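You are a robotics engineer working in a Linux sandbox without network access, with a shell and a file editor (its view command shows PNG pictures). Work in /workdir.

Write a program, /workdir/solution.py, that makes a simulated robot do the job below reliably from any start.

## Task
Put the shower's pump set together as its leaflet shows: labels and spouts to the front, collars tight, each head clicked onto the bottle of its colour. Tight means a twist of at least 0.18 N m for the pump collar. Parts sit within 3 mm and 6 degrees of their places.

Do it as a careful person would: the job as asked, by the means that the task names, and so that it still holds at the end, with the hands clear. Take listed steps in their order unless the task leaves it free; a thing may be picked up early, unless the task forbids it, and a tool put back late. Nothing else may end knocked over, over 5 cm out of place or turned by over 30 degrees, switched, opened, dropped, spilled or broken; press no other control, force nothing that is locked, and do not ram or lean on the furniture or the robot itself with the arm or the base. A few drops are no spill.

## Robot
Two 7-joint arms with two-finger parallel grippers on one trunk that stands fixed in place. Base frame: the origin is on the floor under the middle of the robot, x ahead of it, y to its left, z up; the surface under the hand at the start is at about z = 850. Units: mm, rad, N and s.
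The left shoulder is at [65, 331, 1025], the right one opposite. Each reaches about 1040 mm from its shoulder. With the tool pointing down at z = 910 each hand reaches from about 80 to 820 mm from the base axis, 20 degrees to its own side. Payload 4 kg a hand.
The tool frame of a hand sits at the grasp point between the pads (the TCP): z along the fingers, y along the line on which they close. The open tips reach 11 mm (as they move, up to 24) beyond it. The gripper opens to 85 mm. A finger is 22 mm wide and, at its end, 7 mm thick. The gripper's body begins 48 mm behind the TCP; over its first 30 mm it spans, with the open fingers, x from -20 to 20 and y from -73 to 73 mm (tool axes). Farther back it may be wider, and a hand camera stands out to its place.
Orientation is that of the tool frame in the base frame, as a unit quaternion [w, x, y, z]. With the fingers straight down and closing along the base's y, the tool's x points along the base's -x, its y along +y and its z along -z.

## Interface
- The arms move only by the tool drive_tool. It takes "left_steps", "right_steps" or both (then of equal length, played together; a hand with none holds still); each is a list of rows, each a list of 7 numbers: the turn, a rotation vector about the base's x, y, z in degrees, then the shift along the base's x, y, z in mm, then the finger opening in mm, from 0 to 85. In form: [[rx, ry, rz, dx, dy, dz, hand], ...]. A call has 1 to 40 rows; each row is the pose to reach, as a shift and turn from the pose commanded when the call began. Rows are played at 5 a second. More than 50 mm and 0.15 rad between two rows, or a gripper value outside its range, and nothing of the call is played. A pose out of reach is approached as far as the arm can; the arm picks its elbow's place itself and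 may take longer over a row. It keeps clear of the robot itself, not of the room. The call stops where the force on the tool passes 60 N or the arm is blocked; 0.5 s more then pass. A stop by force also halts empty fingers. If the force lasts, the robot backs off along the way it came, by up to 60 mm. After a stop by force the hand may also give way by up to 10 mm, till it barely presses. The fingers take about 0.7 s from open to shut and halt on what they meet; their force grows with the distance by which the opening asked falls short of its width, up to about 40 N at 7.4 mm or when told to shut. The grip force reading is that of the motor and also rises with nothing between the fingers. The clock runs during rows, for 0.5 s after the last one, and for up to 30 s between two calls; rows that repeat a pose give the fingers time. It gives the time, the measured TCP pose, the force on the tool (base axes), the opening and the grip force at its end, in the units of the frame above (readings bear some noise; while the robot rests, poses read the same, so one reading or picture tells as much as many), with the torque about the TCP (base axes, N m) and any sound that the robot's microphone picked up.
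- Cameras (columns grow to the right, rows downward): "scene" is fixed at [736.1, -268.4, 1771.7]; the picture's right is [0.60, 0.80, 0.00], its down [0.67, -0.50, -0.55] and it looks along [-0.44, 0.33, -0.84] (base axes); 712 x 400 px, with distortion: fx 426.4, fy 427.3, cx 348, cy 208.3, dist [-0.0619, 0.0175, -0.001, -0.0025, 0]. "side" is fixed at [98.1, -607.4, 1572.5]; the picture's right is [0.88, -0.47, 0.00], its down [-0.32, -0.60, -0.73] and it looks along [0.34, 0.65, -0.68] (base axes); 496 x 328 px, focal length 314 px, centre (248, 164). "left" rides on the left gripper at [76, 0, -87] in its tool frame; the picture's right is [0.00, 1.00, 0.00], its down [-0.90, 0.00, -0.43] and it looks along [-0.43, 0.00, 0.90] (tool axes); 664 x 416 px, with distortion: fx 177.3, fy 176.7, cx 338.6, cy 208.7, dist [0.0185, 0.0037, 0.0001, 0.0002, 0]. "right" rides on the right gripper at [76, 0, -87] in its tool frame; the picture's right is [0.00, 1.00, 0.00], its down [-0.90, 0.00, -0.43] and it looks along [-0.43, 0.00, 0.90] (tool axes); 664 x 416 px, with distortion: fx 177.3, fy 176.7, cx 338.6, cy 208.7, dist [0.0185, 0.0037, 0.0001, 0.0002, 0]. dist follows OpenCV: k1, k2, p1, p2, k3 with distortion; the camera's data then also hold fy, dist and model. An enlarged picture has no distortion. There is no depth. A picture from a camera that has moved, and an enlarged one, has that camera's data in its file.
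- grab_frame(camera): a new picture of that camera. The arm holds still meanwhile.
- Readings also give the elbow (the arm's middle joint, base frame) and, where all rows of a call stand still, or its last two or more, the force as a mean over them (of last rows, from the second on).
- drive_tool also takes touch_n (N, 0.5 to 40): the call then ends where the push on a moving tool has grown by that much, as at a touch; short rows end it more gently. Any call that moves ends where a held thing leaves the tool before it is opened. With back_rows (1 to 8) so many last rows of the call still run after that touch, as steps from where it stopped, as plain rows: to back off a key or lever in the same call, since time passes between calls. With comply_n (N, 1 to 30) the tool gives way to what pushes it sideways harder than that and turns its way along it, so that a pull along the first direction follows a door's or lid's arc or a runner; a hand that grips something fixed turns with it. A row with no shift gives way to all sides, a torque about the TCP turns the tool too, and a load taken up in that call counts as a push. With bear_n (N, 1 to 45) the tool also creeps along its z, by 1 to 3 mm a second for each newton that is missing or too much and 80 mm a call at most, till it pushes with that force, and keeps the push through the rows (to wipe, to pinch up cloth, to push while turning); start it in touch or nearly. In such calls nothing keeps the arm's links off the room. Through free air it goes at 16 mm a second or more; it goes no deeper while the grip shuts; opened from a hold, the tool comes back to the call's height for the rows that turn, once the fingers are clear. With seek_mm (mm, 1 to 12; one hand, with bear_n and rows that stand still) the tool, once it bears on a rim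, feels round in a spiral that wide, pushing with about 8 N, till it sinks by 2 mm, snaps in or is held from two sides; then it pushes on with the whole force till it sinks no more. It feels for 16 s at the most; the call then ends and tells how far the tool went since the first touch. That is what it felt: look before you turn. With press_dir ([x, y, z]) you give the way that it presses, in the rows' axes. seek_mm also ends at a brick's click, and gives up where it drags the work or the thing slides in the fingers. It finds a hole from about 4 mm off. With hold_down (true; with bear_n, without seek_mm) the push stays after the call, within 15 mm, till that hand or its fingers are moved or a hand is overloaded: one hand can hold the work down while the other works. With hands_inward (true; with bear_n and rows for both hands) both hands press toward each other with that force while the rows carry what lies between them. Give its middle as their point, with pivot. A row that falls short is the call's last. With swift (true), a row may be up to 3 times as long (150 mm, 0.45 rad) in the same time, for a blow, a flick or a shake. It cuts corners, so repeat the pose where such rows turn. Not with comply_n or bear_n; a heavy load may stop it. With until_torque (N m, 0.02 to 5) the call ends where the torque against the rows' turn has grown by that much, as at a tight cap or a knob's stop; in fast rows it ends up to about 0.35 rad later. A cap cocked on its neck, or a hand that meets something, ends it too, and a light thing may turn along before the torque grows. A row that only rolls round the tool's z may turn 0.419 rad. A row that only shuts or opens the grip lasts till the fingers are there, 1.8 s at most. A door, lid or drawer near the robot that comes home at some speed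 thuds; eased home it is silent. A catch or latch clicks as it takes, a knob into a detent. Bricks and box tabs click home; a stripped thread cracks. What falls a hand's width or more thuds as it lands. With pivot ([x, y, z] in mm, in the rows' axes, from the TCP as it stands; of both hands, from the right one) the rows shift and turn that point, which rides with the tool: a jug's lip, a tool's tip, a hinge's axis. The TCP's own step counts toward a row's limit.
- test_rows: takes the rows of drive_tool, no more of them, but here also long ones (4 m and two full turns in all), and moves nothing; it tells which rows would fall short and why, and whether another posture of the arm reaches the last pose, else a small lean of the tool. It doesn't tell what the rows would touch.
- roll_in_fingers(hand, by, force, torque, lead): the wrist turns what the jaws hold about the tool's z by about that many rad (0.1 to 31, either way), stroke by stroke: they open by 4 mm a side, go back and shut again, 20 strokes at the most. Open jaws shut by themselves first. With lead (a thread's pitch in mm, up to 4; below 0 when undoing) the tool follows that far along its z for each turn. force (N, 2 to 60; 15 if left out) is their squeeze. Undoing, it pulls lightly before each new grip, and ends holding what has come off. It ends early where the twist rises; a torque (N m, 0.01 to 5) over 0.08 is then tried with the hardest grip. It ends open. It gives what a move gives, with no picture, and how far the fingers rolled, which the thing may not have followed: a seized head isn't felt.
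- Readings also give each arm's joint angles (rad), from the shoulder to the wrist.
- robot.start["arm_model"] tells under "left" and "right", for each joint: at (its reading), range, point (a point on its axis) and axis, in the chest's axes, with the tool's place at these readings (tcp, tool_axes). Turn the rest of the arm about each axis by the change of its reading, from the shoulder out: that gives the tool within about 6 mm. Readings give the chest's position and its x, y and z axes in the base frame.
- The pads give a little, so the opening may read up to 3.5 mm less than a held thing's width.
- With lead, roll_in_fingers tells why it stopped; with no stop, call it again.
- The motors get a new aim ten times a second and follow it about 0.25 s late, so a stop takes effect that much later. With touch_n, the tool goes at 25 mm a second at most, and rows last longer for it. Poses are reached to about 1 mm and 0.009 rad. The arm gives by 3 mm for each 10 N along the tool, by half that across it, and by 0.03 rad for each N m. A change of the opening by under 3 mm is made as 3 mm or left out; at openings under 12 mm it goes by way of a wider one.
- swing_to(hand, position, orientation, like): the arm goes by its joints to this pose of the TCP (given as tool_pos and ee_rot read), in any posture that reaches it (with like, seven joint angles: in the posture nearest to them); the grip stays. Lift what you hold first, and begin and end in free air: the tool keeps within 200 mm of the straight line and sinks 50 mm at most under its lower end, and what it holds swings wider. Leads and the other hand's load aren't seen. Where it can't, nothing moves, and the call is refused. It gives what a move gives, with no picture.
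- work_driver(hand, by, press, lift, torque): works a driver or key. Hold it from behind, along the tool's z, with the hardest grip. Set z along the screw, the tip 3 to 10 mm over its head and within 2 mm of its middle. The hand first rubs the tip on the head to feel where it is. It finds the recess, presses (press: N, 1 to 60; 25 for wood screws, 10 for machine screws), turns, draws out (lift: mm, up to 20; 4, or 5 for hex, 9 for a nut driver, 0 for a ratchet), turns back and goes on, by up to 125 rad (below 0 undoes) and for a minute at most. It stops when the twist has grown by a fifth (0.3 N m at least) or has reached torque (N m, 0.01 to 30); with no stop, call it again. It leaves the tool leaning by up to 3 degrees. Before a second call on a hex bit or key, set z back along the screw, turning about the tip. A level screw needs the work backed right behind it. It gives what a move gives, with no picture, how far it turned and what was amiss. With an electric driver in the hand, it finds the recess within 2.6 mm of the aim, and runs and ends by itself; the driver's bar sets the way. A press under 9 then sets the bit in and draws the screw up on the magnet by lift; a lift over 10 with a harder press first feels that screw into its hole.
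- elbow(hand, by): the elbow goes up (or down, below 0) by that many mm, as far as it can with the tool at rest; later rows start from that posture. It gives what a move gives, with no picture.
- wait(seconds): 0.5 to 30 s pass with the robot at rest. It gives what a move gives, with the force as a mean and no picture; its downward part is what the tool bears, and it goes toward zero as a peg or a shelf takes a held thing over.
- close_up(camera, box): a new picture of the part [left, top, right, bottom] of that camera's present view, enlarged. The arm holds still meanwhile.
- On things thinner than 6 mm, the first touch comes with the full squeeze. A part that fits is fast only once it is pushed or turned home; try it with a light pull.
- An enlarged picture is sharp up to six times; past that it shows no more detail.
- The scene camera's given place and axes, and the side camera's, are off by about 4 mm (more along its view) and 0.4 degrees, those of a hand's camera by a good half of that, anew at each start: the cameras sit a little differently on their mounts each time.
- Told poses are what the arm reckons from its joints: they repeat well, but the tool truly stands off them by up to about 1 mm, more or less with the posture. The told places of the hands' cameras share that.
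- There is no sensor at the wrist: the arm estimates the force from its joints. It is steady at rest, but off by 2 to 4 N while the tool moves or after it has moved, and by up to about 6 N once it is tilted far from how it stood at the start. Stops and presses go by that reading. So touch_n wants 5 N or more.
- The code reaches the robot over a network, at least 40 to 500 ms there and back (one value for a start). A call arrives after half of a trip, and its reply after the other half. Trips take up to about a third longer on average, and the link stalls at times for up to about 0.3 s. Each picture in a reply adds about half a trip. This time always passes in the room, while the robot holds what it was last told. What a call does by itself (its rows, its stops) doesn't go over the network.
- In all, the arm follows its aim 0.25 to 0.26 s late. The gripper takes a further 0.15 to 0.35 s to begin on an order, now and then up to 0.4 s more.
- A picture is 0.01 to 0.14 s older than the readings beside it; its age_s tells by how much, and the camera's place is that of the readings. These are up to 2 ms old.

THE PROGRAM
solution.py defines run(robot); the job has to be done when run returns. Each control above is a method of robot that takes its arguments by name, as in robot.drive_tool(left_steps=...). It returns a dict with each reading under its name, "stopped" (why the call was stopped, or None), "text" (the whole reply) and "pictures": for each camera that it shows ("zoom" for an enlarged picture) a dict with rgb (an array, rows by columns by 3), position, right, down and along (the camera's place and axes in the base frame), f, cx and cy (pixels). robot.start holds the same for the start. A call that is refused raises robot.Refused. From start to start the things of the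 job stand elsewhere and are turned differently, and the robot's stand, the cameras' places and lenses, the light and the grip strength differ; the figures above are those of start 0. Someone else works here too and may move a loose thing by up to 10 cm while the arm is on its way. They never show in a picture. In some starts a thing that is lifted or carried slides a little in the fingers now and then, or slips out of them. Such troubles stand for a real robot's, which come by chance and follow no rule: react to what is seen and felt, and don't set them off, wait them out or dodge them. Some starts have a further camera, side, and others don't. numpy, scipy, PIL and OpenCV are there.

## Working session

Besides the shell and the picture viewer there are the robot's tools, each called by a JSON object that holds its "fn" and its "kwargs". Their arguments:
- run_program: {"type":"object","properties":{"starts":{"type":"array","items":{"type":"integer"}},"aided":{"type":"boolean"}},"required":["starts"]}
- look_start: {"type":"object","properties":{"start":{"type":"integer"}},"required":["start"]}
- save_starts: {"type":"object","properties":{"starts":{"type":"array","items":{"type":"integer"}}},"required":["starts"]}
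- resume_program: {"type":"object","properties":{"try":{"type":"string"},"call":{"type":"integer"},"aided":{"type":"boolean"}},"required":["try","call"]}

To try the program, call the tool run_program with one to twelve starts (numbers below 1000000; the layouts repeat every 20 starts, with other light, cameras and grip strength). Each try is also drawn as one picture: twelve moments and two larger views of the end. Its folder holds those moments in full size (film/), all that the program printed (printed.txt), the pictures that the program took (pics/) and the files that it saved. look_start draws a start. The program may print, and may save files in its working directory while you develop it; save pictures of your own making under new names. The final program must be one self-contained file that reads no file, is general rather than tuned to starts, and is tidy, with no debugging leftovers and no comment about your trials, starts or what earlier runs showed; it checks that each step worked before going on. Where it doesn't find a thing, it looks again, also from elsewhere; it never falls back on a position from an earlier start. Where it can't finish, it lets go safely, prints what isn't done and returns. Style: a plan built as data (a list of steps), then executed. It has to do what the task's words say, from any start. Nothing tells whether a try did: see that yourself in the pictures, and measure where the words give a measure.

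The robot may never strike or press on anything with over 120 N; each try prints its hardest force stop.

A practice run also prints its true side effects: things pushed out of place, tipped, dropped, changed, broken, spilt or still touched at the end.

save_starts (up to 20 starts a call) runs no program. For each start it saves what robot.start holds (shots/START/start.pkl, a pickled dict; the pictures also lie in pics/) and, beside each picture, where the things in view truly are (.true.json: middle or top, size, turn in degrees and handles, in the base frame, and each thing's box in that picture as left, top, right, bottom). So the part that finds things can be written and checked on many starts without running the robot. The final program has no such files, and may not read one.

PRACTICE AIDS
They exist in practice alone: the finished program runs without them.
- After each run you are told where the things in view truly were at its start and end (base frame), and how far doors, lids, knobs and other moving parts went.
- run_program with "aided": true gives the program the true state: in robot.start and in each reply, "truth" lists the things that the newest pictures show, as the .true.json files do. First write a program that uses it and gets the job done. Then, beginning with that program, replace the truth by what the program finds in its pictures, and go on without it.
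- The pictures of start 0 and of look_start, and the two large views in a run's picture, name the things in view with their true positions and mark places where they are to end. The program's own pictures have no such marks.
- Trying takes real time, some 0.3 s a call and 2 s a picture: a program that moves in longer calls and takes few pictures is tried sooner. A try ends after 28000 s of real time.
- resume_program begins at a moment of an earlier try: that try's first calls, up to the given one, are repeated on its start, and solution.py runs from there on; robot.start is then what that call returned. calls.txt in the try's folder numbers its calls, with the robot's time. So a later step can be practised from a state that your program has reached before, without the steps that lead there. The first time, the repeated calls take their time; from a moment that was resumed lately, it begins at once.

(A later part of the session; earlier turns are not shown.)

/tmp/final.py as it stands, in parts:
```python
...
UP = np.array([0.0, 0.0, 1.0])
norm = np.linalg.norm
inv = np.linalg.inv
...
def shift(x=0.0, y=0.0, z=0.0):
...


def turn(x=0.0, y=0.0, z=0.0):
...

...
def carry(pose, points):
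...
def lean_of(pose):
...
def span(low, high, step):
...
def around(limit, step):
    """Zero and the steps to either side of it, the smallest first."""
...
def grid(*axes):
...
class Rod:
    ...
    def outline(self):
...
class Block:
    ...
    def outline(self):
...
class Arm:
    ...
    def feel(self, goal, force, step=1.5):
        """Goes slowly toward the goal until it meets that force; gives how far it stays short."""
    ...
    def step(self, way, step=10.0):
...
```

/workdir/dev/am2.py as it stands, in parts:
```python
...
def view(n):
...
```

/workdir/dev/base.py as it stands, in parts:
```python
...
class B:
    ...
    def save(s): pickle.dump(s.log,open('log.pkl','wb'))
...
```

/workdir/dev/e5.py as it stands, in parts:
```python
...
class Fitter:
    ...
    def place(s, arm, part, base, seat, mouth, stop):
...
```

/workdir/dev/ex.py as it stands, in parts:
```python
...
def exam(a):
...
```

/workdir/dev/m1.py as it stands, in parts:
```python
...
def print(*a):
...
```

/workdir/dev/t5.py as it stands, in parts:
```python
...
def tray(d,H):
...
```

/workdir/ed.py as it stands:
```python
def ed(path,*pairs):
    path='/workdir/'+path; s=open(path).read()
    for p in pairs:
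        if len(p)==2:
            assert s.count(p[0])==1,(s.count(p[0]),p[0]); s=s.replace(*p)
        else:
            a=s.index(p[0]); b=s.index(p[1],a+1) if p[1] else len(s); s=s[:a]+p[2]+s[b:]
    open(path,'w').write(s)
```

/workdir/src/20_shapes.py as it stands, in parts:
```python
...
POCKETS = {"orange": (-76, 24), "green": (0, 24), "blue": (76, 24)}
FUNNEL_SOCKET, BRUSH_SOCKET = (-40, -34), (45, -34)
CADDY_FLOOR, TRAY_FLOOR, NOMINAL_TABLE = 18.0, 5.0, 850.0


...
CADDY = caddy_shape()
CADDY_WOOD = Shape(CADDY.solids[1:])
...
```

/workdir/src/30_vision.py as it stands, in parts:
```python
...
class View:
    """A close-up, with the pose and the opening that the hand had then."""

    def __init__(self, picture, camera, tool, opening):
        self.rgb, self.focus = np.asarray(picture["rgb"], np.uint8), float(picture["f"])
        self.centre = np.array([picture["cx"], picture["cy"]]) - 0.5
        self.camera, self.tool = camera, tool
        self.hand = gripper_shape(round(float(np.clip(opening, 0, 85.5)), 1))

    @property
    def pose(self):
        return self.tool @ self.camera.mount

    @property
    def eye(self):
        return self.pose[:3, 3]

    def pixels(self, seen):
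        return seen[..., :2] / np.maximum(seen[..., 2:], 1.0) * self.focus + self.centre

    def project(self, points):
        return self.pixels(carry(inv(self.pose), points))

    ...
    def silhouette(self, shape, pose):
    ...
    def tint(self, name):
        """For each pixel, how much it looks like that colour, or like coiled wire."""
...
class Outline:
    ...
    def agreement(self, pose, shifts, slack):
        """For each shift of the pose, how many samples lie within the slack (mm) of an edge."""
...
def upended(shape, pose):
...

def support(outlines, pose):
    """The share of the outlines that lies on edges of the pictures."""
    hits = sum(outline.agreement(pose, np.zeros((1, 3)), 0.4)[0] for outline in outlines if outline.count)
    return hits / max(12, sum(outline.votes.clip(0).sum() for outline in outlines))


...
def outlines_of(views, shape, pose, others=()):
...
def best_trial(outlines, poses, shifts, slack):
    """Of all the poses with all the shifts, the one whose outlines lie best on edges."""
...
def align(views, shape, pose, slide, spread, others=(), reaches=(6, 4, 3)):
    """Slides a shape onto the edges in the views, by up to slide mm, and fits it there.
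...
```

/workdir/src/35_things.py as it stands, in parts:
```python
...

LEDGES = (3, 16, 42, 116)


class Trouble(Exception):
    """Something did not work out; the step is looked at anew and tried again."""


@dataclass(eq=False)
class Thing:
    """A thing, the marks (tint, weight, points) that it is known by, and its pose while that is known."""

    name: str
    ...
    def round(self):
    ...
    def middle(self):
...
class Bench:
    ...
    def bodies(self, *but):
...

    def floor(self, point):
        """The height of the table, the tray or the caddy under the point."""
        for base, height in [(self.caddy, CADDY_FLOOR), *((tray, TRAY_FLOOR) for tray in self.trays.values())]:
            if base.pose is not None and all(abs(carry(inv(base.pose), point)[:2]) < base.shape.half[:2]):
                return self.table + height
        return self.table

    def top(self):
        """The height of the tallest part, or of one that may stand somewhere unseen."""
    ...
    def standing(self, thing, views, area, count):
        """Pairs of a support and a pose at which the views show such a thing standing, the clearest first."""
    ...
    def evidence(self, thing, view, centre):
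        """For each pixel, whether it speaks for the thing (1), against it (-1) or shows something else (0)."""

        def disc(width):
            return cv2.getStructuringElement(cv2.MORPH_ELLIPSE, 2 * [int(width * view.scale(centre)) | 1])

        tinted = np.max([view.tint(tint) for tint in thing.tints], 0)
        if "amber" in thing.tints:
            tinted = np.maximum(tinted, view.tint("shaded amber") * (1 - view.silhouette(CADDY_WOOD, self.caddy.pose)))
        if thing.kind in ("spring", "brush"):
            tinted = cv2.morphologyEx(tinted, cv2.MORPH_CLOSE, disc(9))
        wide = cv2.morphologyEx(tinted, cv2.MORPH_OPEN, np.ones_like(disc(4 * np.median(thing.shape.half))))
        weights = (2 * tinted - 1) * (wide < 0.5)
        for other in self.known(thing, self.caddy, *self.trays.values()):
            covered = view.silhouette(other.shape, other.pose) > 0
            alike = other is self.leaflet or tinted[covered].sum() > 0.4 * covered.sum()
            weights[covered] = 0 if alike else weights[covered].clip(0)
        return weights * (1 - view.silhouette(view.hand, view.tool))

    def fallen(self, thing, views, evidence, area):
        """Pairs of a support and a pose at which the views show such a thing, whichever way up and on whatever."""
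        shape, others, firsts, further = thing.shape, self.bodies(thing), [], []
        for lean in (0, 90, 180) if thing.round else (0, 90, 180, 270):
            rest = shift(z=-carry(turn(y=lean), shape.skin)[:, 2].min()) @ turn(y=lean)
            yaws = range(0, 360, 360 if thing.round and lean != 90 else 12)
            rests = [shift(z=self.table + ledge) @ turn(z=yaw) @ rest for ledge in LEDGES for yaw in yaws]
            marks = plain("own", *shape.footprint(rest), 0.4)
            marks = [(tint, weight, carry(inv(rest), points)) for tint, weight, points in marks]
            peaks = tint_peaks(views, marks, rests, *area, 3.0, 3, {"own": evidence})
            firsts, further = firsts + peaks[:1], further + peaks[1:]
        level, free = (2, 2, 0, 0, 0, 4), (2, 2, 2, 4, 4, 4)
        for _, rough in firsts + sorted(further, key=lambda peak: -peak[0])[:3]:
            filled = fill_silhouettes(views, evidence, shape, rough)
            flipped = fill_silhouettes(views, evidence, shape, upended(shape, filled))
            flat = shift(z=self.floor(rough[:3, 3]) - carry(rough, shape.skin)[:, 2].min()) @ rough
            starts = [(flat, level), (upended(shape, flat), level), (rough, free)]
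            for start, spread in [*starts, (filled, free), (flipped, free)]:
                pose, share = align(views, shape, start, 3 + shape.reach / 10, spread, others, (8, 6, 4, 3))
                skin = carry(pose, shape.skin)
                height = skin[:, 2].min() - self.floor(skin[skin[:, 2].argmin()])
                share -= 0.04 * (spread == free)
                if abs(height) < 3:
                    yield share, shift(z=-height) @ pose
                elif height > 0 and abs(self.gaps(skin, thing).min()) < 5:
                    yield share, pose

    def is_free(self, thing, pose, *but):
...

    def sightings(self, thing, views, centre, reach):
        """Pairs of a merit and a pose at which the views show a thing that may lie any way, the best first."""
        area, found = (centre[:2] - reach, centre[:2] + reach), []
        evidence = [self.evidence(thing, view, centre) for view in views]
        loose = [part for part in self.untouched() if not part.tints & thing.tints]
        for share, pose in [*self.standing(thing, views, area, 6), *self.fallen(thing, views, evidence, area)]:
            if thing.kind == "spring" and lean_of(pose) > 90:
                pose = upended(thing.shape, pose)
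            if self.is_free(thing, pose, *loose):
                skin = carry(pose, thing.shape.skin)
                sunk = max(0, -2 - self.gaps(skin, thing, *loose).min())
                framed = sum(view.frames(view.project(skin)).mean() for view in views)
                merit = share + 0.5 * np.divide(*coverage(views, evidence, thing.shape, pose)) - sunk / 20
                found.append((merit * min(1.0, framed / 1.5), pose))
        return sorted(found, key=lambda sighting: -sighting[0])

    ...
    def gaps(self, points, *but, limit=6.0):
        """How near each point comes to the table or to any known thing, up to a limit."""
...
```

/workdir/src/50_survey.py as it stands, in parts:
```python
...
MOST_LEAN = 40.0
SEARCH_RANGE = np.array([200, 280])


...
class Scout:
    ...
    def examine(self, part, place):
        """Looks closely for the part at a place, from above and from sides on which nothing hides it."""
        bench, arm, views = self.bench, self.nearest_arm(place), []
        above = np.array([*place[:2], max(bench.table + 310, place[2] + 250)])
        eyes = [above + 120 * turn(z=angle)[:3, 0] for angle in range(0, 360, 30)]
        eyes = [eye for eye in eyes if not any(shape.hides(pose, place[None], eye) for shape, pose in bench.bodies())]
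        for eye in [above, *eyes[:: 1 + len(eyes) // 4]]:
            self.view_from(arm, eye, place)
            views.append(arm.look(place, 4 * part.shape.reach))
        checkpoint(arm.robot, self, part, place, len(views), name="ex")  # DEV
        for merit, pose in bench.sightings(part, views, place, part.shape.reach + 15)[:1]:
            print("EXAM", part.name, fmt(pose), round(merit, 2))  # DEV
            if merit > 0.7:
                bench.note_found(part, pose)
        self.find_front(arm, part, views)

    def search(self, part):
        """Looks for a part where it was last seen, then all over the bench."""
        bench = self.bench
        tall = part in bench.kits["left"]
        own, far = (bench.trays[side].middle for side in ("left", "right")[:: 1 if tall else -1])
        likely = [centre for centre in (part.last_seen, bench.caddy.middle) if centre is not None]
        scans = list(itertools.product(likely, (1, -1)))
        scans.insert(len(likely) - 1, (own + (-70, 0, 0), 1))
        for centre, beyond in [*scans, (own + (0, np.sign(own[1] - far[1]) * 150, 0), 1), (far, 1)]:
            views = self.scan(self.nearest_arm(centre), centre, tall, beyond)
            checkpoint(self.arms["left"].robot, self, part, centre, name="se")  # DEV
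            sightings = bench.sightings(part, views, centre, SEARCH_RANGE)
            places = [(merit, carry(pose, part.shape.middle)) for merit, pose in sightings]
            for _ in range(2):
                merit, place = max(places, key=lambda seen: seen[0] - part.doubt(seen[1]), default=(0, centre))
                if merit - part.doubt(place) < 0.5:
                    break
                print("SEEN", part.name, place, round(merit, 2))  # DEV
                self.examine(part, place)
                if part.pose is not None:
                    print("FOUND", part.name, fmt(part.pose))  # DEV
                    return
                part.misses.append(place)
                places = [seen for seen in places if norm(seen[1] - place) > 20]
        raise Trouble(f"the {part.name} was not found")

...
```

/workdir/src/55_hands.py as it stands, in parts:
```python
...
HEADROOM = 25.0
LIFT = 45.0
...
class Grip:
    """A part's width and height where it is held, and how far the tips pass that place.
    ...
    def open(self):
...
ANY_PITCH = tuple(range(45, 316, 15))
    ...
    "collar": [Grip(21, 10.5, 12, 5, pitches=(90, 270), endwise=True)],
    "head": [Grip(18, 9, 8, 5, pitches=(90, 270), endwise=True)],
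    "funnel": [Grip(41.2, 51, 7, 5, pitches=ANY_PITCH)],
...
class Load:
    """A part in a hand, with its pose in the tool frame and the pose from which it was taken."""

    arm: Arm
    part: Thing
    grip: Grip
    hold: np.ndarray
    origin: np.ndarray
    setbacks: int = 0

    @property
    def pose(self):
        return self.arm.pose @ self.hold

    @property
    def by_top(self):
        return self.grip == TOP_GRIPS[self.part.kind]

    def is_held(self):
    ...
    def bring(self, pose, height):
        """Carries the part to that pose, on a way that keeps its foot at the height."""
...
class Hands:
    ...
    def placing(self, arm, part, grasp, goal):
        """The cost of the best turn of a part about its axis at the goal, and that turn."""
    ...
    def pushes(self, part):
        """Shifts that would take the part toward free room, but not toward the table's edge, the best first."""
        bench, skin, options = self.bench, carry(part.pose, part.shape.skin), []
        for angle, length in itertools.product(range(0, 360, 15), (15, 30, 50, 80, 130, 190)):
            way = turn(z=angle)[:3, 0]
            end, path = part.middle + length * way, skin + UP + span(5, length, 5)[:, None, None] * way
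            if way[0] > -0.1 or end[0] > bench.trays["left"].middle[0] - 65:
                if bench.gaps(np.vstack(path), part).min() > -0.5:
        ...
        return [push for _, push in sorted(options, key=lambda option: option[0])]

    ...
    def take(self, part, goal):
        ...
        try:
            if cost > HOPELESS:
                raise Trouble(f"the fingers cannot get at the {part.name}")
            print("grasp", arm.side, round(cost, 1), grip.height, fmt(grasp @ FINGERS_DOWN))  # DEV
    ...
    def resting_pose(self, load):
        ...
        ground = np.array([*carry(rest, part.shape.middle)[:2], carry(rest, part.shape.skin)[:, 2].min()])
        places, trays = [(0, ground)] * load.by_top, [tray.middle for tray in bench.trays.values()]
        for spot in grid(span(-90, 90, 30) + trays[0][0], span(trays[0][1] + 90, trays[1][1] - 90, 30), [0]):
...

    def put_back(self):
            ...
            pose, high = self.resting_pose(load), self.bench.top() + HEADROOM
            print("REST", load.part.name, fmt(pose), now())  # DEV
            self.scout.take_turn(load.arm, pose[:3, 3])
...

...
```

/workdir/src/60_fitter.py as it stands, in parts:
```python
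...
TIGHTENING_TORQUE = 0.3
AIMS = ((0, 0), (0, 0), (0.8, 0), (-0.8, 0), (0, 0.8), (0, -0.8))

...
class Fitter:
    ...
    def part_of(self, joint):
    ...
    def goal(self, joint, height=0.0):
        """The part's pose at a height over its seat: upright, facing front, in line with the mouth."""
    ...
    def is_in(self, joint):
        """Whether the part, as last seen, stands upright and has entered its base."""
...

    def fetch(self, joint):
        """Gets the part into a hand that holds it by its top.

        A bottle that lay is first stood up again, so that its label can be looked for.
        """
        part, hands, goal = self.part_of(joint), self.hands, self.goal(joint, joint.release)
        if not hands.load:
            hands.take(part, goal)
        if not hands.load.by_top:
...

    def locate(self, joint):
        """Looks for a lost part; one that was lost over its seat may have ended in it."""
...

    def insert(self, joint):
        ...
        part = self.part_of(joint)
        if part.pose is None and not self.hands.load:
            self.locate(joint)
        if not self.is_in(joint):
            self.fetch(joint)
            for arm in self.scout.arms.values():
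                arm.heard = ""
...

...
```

View /workdir/v/a.png

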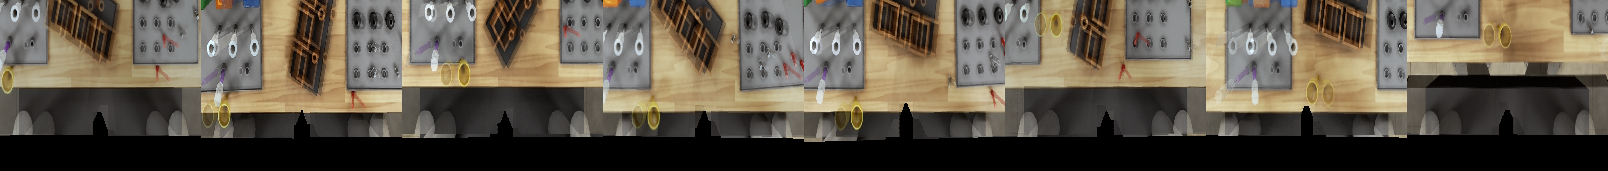

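```bash
cd /workdir; cp -r src old/src_m; python - <<'E'
from ed import ed
ed('src/20_shapes.py',('''FUNNEL_SOCKET, BRUSH_SOCKET = (-40, -34), (45, -34)
''','''FUNNEL_SOCKET, BRUSH_SOCKET = (-40, -34), (45, -34)
ALLEYS = (-38, 38)
'''))
ed('src/30_vision.py',('''def support(outlines, pose):
    """The share of the outlines that lies on edges of the pictures."""
    hits = sum(outline.agreement(pose, np.zeros((1, 3)), 0.4)[0] for outline in outlines if outline.count)
    return hits / max(12, sum(outline.votes.clip(0).sum() for outline in outlines))
''','''def tumbles(shape, leans):
    """Poses of a round shape with its middle at the origin, leaning by these angles in all directions."""
    for lean in leans:
        for yaw in np.linspace(0, 360, 1 + int(17 * np.sin(np.radians(lean))), endpoint=False):
            yield turn(z=yaw) @ turn(y=lean) @ shift(*-shape.middle)


def support(outlines, pose, slack=0.4, fewest=12):
    """The share of the outlines that lies on edges of the pictures."""
    hits = sum(outline.agreement(pose, np.zeros((1, 3)), slack)[0] for outline in outlines if outline.count)
    return hits / max(fewest, sum(outline.votes.clip(0).sum() for outline in outlines))
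'''))
ed('src/35_things.py',
('''LEDGES = (3, 16, 42, 116)
''','''LEDGES = (3, 16, 42, 116)
LEVEL, TILTING = (2, 2, 0, 0, 0, 4), (2, 2, 2, 4, 4, 4)
'''),
('''looked at anew and tried again."""

''','''looked at anew and tried again."""


class OutOfReach(Trouble):
    """A part does not show, or the fingers cannot get at it."""

'''),
('''    def floor(self, point):''','''    @property
    def edge(self):
        """How far ahead the table begins, at the least."""
        return min(tray.middle[0] for tray in self.trays.values()) - 185

    def floor(self, point):'''),
('''        weights = (2 * tinted - 1) * (wide < 0.5)
''','''        weights = (2 * tinted - 1) * (wide < 0.5)
        if "black" in thing.tints:
            weights[view.silhouette(CADDY, self.caddy.pose) > wood] = 0.2
'''),
('''        tinted = np.max([view.tint(tint) for tint in thing.tints], 0)
''','''        tinted = np.max([view.tint(tint) for tint in thing.tints], 0)
        wood = view.silhouette(CADDY_WOOD, self.caddy.pose)
'''),
('''(1 - view.silhouette(CADDY_WOOD, self.caddy.pose)))''','''(1 - wood))'''),
('''    def fallen(self, thing, views, evidence, area):''','''    def resting(self, thing, views, starts):
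        """Fits a thing from each start (a pose and a spread); gives support and pose where it rests on something."""
        shape, others = thing.shape, self.bodies(thing)
        for start, spread in starts:
            pose, share = align(views, shape, start, 3 + shape.reach / 10, spread, others, (8, 6, 4, 3))
            skin = carry(pose, shape.skin)
            height = skin[:, 2].min() - self.floor(skin[skin[:, 2].argmin()])
            share -= 0.04 * (spread == TILTING)
            if abs(height) < 3:
                yield share, shift(z=-height) @ pose
            elif height > 0 and abs(self.gaps(skin, thing).min()) < 5:
                yield share, pose

    def fallen(self, thing, views, evidence, area):'''),
('''        shape, others, firsts, further = thing.shape, self.bodies(thing), [], []
''','''        shape, firsts, further = thing.shape, [], []
'''),
('''        level, free = (2, 2, 0, 0, 0, 4), (2, 2, 2, 4, 4, 4)
''',''),
('''            starts = [(flat, level), (upended(shape, flat), level), (rough, free)]
            for start, spread in [*starts, (filled, free), (flipped, free)]:
                pose, share = align(views, shape, start, 3 + shape.reach / 10, spread, others, (8, 6, 4, 3))
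                skin = carry(pose, shape.skin)
                height = skin[:, 2].min() - self.floor(skin[skin[:, 2].argmin()])
                share -= 0.04 * (spread == free)
                if abs(height) < 3:
                    yield share, shift(z=-height) @ pose
                elif height > 0 and abs(self.gaps(skin, thing).min()) < 5:
                    yield share, pose
''','''            starts = [(flat, LEVEL), (upended(shape, flat), LEVEL)]
            yield from self.resting(thing, views, starts + [(pose, TILTING) for pose in (rough, filled, flipped)])

    def traced(self, thing, views, poses, shifts):
        """Pairs of a support and a pose at which edges alone show the thing, near one of the poses with a shift."""
        trials = []
        for pose in poses:
            outlines = outlines_of(views, thing.shape, pose, self.bodies(thing))
            pose = best_trial(outlines, [pose], shifts, 1.0)
            trials.append((support(outlines, pose, 1.0, 250), pose))
        best = [pose for _, pose in sorted(trials, key=lambda trial: -trial[0])[:5]]
        best = [align(views, thing.shape, pose, 2, TILTING, self.bodies(thing))[0] for pose in best]
        return self.resting(thing, views, [(pose, TILTING) for pose in best])

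    def traced_on_caddy(self, thing, views):
        """As traced, for a round thing that lies on the caddy's plate or between the bottles."""
        spots = [(x, -35, CADDY_FLOOR) for x in span(-100, 100, 40)] + [(x, y, 42) for x in ALLEYS for y in (5, 40)]
        ways = list(tumbles(thing.shape, (0, 90, 180)))
        rests = [shift(z=-carry(way, thing.shape.skin)[:, 2].min()) @ way for way in ways]
        poses = [self.caddy.pose @ shift(*spot) @ rest for spot in spots for rest in rests]
        return self.traced(thing, views, poses, grid(around(20, 2), around(20, 2), [0]))

    def traced_at(self, thing, views, place):
        """As traced, for a round thing that lies any way round at a place."""
        poses = [shift(*place) @ way for way in tumbles(thing.shape, range(0, 181, 20))]
        return self.traced(thing, views, poses, grid(around(10, 2), around(10, 2), around(6, 2)))
'''),
('''    def sightings(self, thing, views, centre, reach):
        """Pairs of a merit and a pose at which the views show a thing that may lie any way, the best first."""
        area, found = (centre[:2] - reach, centre[:2] + reach), []
''','''    def sightings(self, thing, views, centre, close):
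        """Pairs of a merit and a pose at which the views show a thing that may lie any way, the best first.

        It is looked for close to the centre, or far round it. A collar is as black as the plate and as shadows.
        """
        reach, found = thing.shape.reach + 15 if close else SEARCH_RANGE, []
        area = centre[:2] - reach, centre[:2] + reach
'''),
('''        for share, pose in [*self.standing(thing, views, area, 6), *self.fallen(thing, views, evidence, area)]:
''','''        fits = [*self.standing(thing, views, area, 6), *self.fallen(thing, views, evidence, area)]
        if thing.kind == "collar":
            fits += self.traced_at(thing, views, centre) if close else self.traced_on_caddy(thing, views)
        for share, pose in fits:
'''),
('''            if self.is_free(thing, pose, *loose):''','''            if self.is_free(thing, pose, *loose) and carry(pose, thing.shape.middle)[0] > self.edge:'''),
('''LEDGES = (3''','''SEARCH_RANGE = np.array([200, 280])
LEDGES = (3'''),
)
ed('src/50_survey.py',('''SEARCH_RANGE = np.array([200, 280])
''',''),
('bench.sightings(part, views, place, part.shape.reach + 15)','bench.sightings(part, views, place, close=True)'),
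('bench.sightings(part, views, centre, SEARCH_RANGE)','bench.sightings(part, views, centre, close=False)'),
('''raise Trouble(f"the {part.name} was not found")''','''raise OutOfReach(f"the {part.name} was not found")'''))
ed('src/55_hands.py',
('''    "head": [Grip(18, 9, 8, 5, pitches=(90, 270), endwise=True)],''','''    "head": [Grip(18, 9, 8, 5, pitches=(90, 270), endwise=True), Grip(22, 9, 6, 5, pitches=ANY_PITCH)],'''),
('''raise Trouble(f"the fingers cannot get at''','''raise OutOfReach(f"the fingers cannot get at'''),
('''end[0] > bench.trays["left"].middle[0] - 65''','''end[0] > bench.edge + 120'''),
('''    setbacks: int = 0
''','''    setbacks: int = 0
    may_go_home: bool = True
'''),
('''[(0, ground)] * load.by_top, [tray''','''[(0, ground)] * (load.by_top and load.may_go_home), [tray'''),
('''            print("REST"''','''            load.may_go_home = False
            print("REST"'''),
)
ed('src/60_fitter.py',
('''    def fetch(self, joint):
        """Gets the part into a hand that holds it by its top.
''','''    def fetch(self, part, goal):
        """Gets the part into a hand that holds it by its top, in a way that suits the goal.
'''),
('''        part, hands, goal = self.part_of(joint), self.hands, self.goal(joint, joint.release)
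        if not hands.load:
''','''        hands = self.hands
        if not hands.load:
'''),
('''    def locate(self, joint):''','''    def rake(self, part):
        """Draws the brush's handle through the alleys between the bottles, where the part may be caught.

        A collar is pushed to the front, where a socket keeps it from rolling away; other parts go out at the back.
        """
        bench, hands, caddy = self.bench, self.hands, self.bench.caddy
        brush = next(thing for thing in bench.parts if thing.kind == "brush")
        if brush.pose is None:
            self.scout.search(brush)
        self.fetch(brush, caddy.pose @ shift(ALLEYS[0], 24, RAKE_HEIGHT))
        load, high = hands.load, bench.top() + HEADROOM
        first, last = (85, 6) if part.kind == "collar" else (-54, 75)
        for x in ALLEYS:
            _, spin = hands.placing(load.arm, brush, inv(load.hold), caddy.pose @ shift(x, 24, RAKE_HEIGHT))
            start = caddy.pose @ shift(x, first, RAKE_HEIGHT) @ turn(z=spin)
            load.bring(shift(z=high - start[2, 3]) @ start, high)
            load.arm.feel(start @ inv(load.hold), 7, 5)
            load.arm.feel(shift(*((last - first) * caddy.pose[:3, 1])) @ load.arm.aim, 10)
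            load.arm.step(LIFT * UP)
        hands.put_back()

    def locate(self, joint):'''),
('''        if part.pose is None and not self.hands.load:
            self.locate(joint)
        if not self.is_in(joint):
            self.fetch(joint)
            for arm''','''        if self.hands.load and self.hands.load.part is not part:
            self.hands.put_back()
        try:
            if part.pose is None and not self.hands.load:
                self.locate(joint)
            if not self.is_in(joint):
                self.fetch(part, self.goal(joint, joint.release))
        except OutOfReach:
            if joint.base and part.last_seen is not None and norm(part.last_seen - self.bench.caddy.middle) < 280:
                self.rake(part)
            raise
        if self.hands.load:
            for arm'''),
('''AIMS = (''','''RAKE_HEIGHT = 46.0
AIMS = ('''),
)
E
python final.py /tmp/fin.py; cd dev; cat > f3.py <<'E'
from ex import *
import lib
lib.print=lambda *a:0
for a in sys.argv[1:]:
    a,_,at=a.partition('@'); sc,part,centre,views=exam(a); t=time.time(); close=len(views)!=6; S=sc.bench.sightings(part,views,centre,close); out=[]
    for m,p in S:
        c=carry(p,part.shape.middle)
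        if all(norm(c-o[1])>20 for o in out): out.append((m,c,lean_of(p)))
    print(a,part.kind,'close'*close,f'{time.time()-t:.0f}s',*[f"{m:.2f}@{c[0]:.0f},{c[1]:.0f},{c[2]:.0f}/{l:.0f}" for k,(m,c,l) in enumerate(out) if k<3],flush=True)
E
(python f3.py 048_307:150 048_313:155 048_235:343 048_318:160 048_302:183 048_304:221 048_302:150 > /tmp/o1 2>&1 &  python f3.py 048_309:332 048_311:289 048_311:277 048_313:227 048_313:268 048_304:332 048_304:347 048_311:333 048_309:329 > /tmp/o2 2>&1; wait); cat /tmp/o1 /tmp/o2
```

```text
1810 122         places, trays = [(0, ground)] * (load.by_top and load.may_go_home), [tray.middle for tray in bench.trays.values()]
2271 lines
048_307:150 collar  51s 0.90@357,-23,879/1 0.47@168,111,861/180 0.43@172,-25,861/180
048_313:155 collar  43s 0.80@368,-151,908/93 0.30@432,-140,879/0 0.28@442,-113,879/0
048_235:343 collar  44s 0.84@358,32,907/92 0.30@219,264,866/90 0.23@229,305,866/90
048_318:160 collar  47s 0.84@536,-104,907/99 0.67@633,-111,867/82 0.58@628,-165,879/102
048_302:183 collar  44s 0.94@331,-78,879/179 0.69@173,-341,866/90 0.52@166,-78,861/180
048_304:221 collar  45s 0.59@380,-14,904/85 0.53@217,-164,861/180 0.31@344,-23,884/93
048_302:150 collar  45s 0.94@328,-78,879/179 0.53@166,36,861/180 0.53@166,-76,861/180
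048_309:332 collar close 38s 0.49@418,-14,880/155 0.25@431,5,884/90 -0.33@419,-58,878/0
048_311:289 collar close 34s 0.94@385,-90,868/152 0.39@367,-111,865/0
048_311:277 collar  11s 0.89@384,-90,865/0 0.60@371,-112,865/0 0.30@216,-407,860/180
048_313:227 collar close 34s 0.73@169,-237,866/90 0.61@171,-208,866/101
048_313:268 collar  11s -0.00@406,-225,879/0
048_304:332 collar close 46s 0.35@394,-84,884/98 0.28@367,-65,879/0 0.25@372,-93,879/0
048_304:347 collar close 45s 0.45@371,-65,891/101 0.38@396,-87,884/90 0.30@345,-76,884/90
048_311:333 collar close 35s 0.25@389,80,878/180 0.23@339,105,889/154 0.22@348,123,884/90
048_309:329 collar  29s 0.91@419,-12,878/179 0.36@388,-300,879/174 0.30@464,-299,887/75
```

```bash
cd /workdir; rm -f v/*.png; python - <<'E'
from ed import ed
ed('src/35_things.py',('''"""How far ahead the table begins, at the least."""
        return min(tray.middle[0] for tray in self.trays.values()) - 185''','''"""How far ahead the table begins."""
        return min(tray.middle[0] for tray in self.trays.values()) - 172'''))
ed('src/55_hands.py',('bench.edge + 120','bench.edge + 110'),
('''        places, trays = [(0, ground)] * (load.by_top and load.may_go_home), [tray.middle for tray in bench.trays.values()]
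''','''        places = [(0, ground)] if load.by_top and load.may_go_home else []
        trays = [tray.middle for tray in bench.trays.values()]
'''))
E
cd dev; python lk.py 048_304:222:310:2; python - <<'E'
from ex import *
sc,part,centre,views=exam('048_309:332'); print(centre)
for m,p in sc.bench.sightings(part,views,np.array([419,-12,878.]),True)[:3]: print(round(m,2),carry(p,part.shape.middle),lean_of(p))
E
```

```text
[421.87 -28.52 878.25]
0.82 [419.17 -11.35 878.35] 179.16750493419485
0.59 [420.4   -9.45 879.97] 163.21351925634892
0.58 [416.49 -11.13 880.27] 158.12841471983353
```

View /workdir/v/a.png

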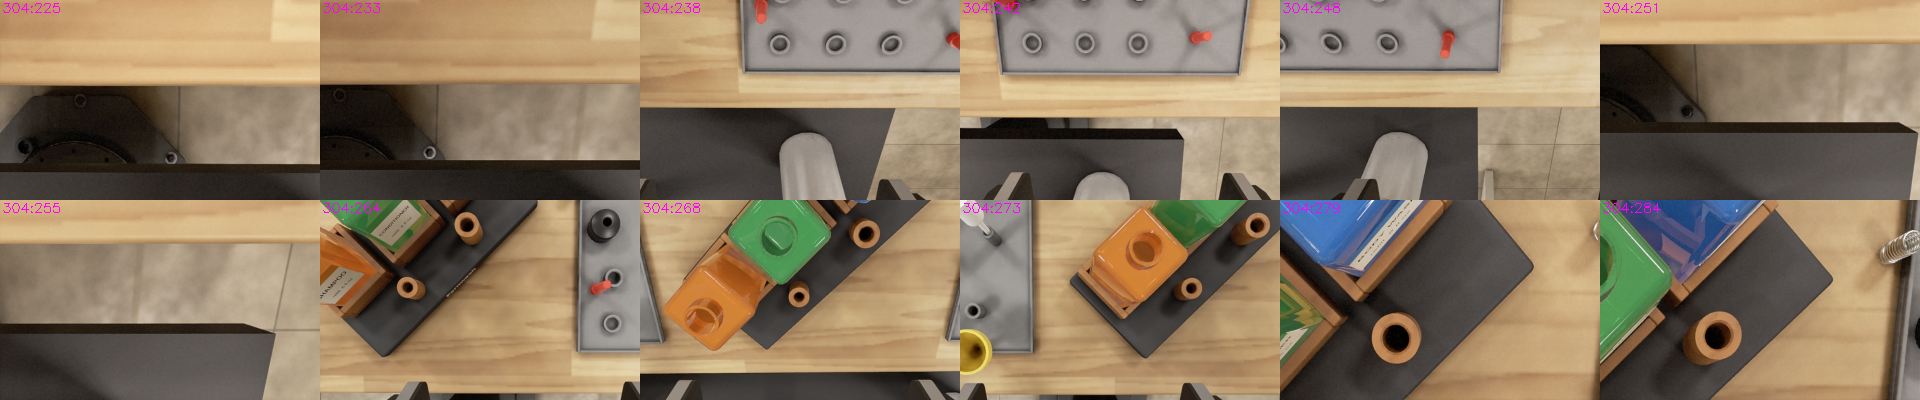

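```bash
cd /workdir; rm -f v/*.png; ls runs/048_start304/film; python - <<'E'
from PIL import Image
import glob
F=sorted(glob.glob('/workdir/runs/048_start304/film/*.png')); ims=[Image.open(f).convert('RGB') for f in (F[0],F[5],F[8],F[-1])]; print(ims[0].size)
ims=[i.resize((900,506),Image.LANCZOS) for i in ims]; S=Image.new('RGB',(1800,1012))
for k,i in enumerate(ims): S.paste(i,(k%2*900,k//2*506))
S.save('/workdir/v/a.png')
E
```

```text
00_0s.png
01_48s.png
02_120s.png
03_176s.png
04_245s.png
05_363s.png
06_562s.png
07_775s.png
08_980s.png
09_1163s.png
10_1473s.png
11_1749s.png
(640, 400)
```

View /workdir/v/a.png

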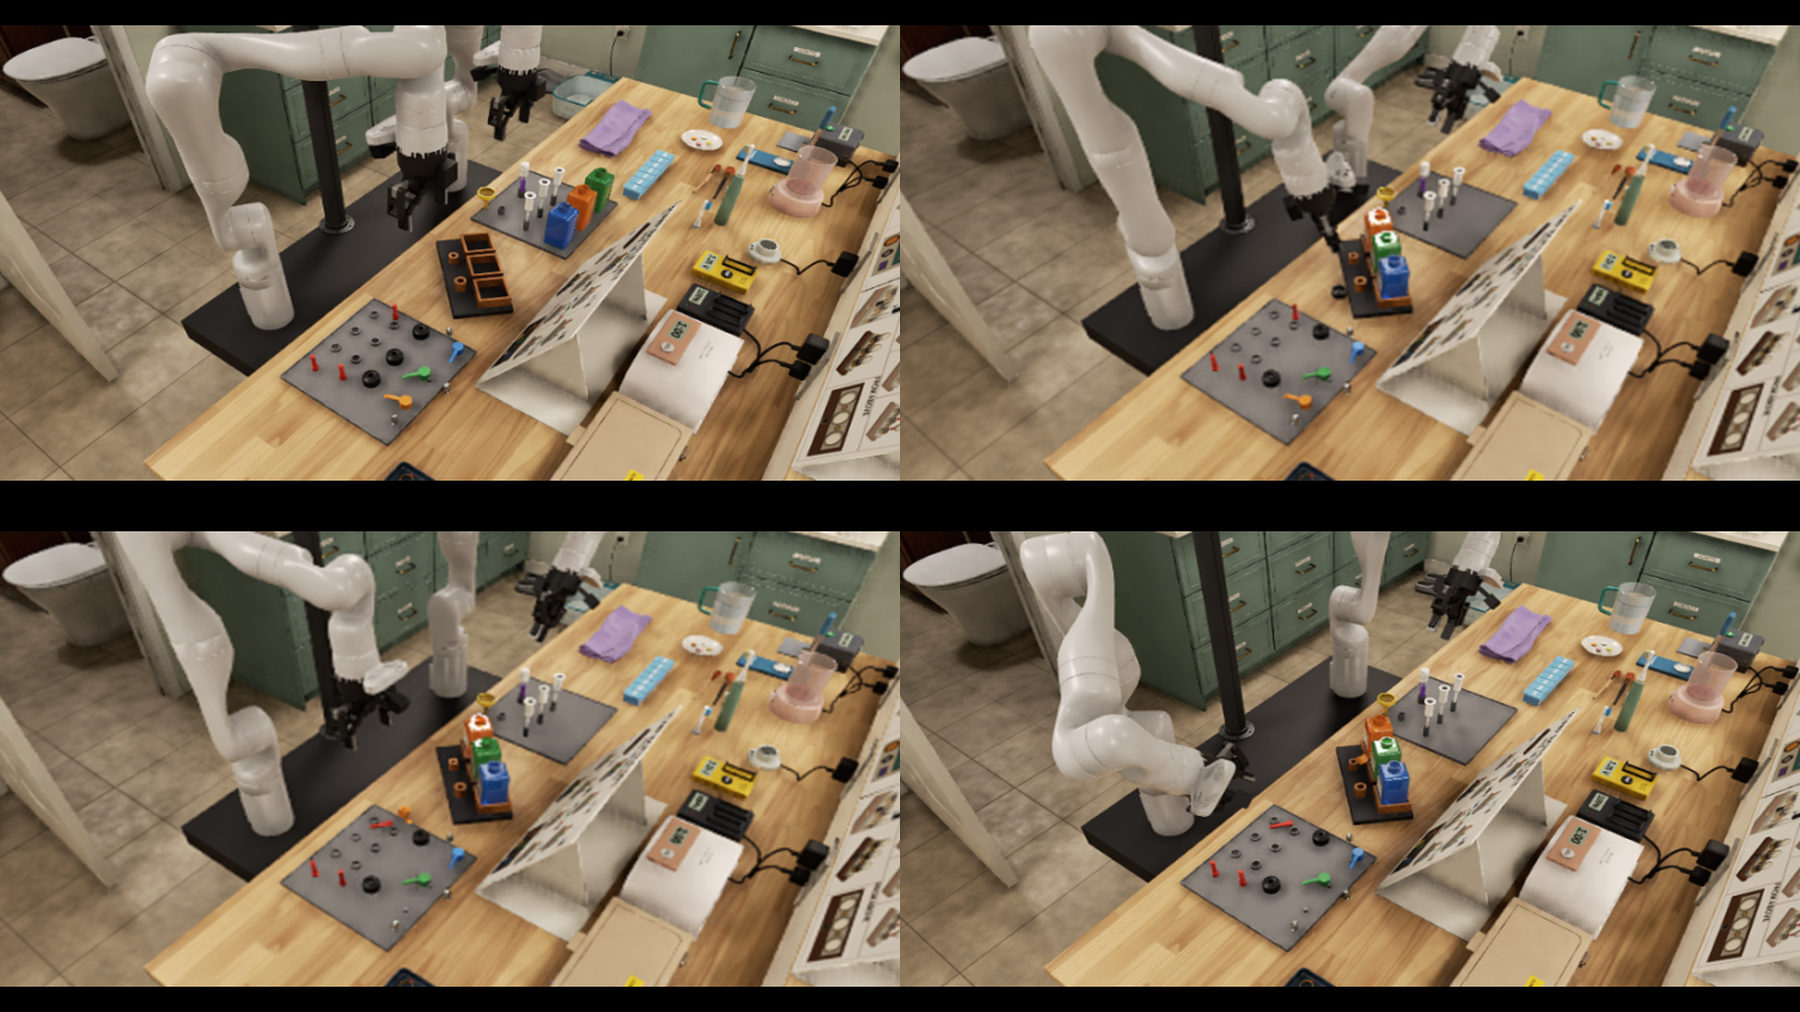

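```bash
cd /workdir && ls && cat dev/trial.py && cat dev/trials.json && wc -l src/*
```

```text
build.sh
dev
ed.py
final.py
mont.py
old
pics
runs
shots
solution.py
src
start0
v

# dev: drop trials
_QUIET = True
_mk = make_plan
def make_plan():
    plan = _mk(); J = {str(s.joint): s.joint for s in plan}; out = []
    spec = __import__('json').load(open('/workdir/dev/trials.json'))
    for s in plan:
        n = spec.get(str(s.joint), 0)
        if s.action == 'insert': out += [Step('trial', s.joint)] * n + [Step('tidy', s.joint)] * (n > 0 and not str(s.joint).startswith(('the barrel', 'the green bottle', 'the blue bottle')))
        if s.joint.part.split()[-1] in ('bottle',): out.append(s)
    return out
_RNG = []
def _truth(robot, part, point):
    for e in robot.log[::-1]:
        if e[2].get('truth'):
            T = e[2]['truth']; T = T['things'] if isinstance(T, dict) else T
            T = [t for t in T if part.kind in t['name'].split()[-1] and 'centre' in t]
            return min(T, key=lambda t: norm(np.array(t['centre']) - point), default=None)
def _trial(self, joint):
    part, hands, robot = self.part_of(joint), self.hands, self.scout.arms['left'].robot
    if not _RNG: _RNG.append(np.random.default_rng(int(robot.start['pictures']['left']['rgb'].sum())))
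    if len(robot.log) > 1350 or getattr(part, 'dropped', 0) and len(robot.log) - part.dropped > 200 and not hands.load or getattr(part, 'nf', 0): raise Trouble('FORCED END')
    if part.pose is None and not hands.load:
        try: self.scout.search(part)
        except Trouble as t:
            part.nf = 'not found' in str(t); raise
    self.fetch(joint); load = hands.load; arm = load.arm; high = self.bench.top() + HEADROOM + 30 * (part.kind in ('collar', 'head', 'brush', 'funnel'))
    _, spin = hands.placing(arm, part, inv(load.hold), self.goal(joint, joint.release))
    goal = self.goal(joint) @ turn(z=spin); goal[2, 3] = high
    if getattr(part, 'dropped', 0):
        load.bring(goal, high); mid = carry(load.pose, part.shape.middle); arm.look(mid, 200); t = _truth(robot, part, mid)
        print('RESULT', part.name, 'calls', len(robot.log) - part.dropped, t and (np.array(t['centre']) - mid, t['tilt'])); part.dropped = 0
        return
    frac = _RNG[0].uniform(0.45, 0.95); way = goal[:3, 3] - part.home[:3, 3]; way[2] = 0
    at = shift(*(-(1 - frac) * way)) @ goal
    self.scout.take_turn(arm, at[:3, 3] - 70 * unit(way), at[:3, 3] + 40 * unit(way)); load.bring(shift(*(-70 * unit(way))) @ at, high)
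    rows = [[0, 0, 0, *(35 * k * unit(way)), arm.grip if k < 2 else load.grip.width + 8] for k in (1, 2, 3, 3, 3)]
    arm.call('drive_tool', **{f'{arm.side}_steps': np.array(rows, float).tolist()}); arm.aim = arm.pose; arm.set_grip(load.grip.open)
    part.dropped = len(robot.log); print('DROP', part.name, round(frac, 2), fmt(load.pose))
    raise Trouble('FORCED DROP')
def _tidy(self, joint):
    load = self.hands.load; pose = load and self.hands.resting_pose(load); self.hands.put_back()
    if load and load.by_top: load.part.pose = load.part.home = pose
Fitter.base_of = lambda s, j: s.bench.caddy if not j.base else s.base_of(j.base) if s.chosen.get(j.base) not in s.seated else s.chosen[j.base]
Fitter.trial, Fitter.tidy = _trial, _tidy
_exam = Scout.examine
def _examine(self, part, place):
    _exam(self, part, place); t = _truth(self.arms['left'].robot, part, place)
    print('TRUTH', t and (np.array(t['centre']), t['tilt']), 'err', t and part.pose is not None and (part.middle - t['centre'], round(lean_of(part.pose))))
Scout.examine = _examine
{"the collar of the green bottle":3,"the orange head of the orange bottle":4}
   255 src/10_geometry.py
   126 src/20_shapes.py
   336 src/30_vision.py
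   354 src/35_things.py
   216 src/40_arm.py
   185 src/50_survey.py
   397 src/55_hands.py
   338 src/60_fitter.py
    92 src/70_plan.py
  2299 total
```

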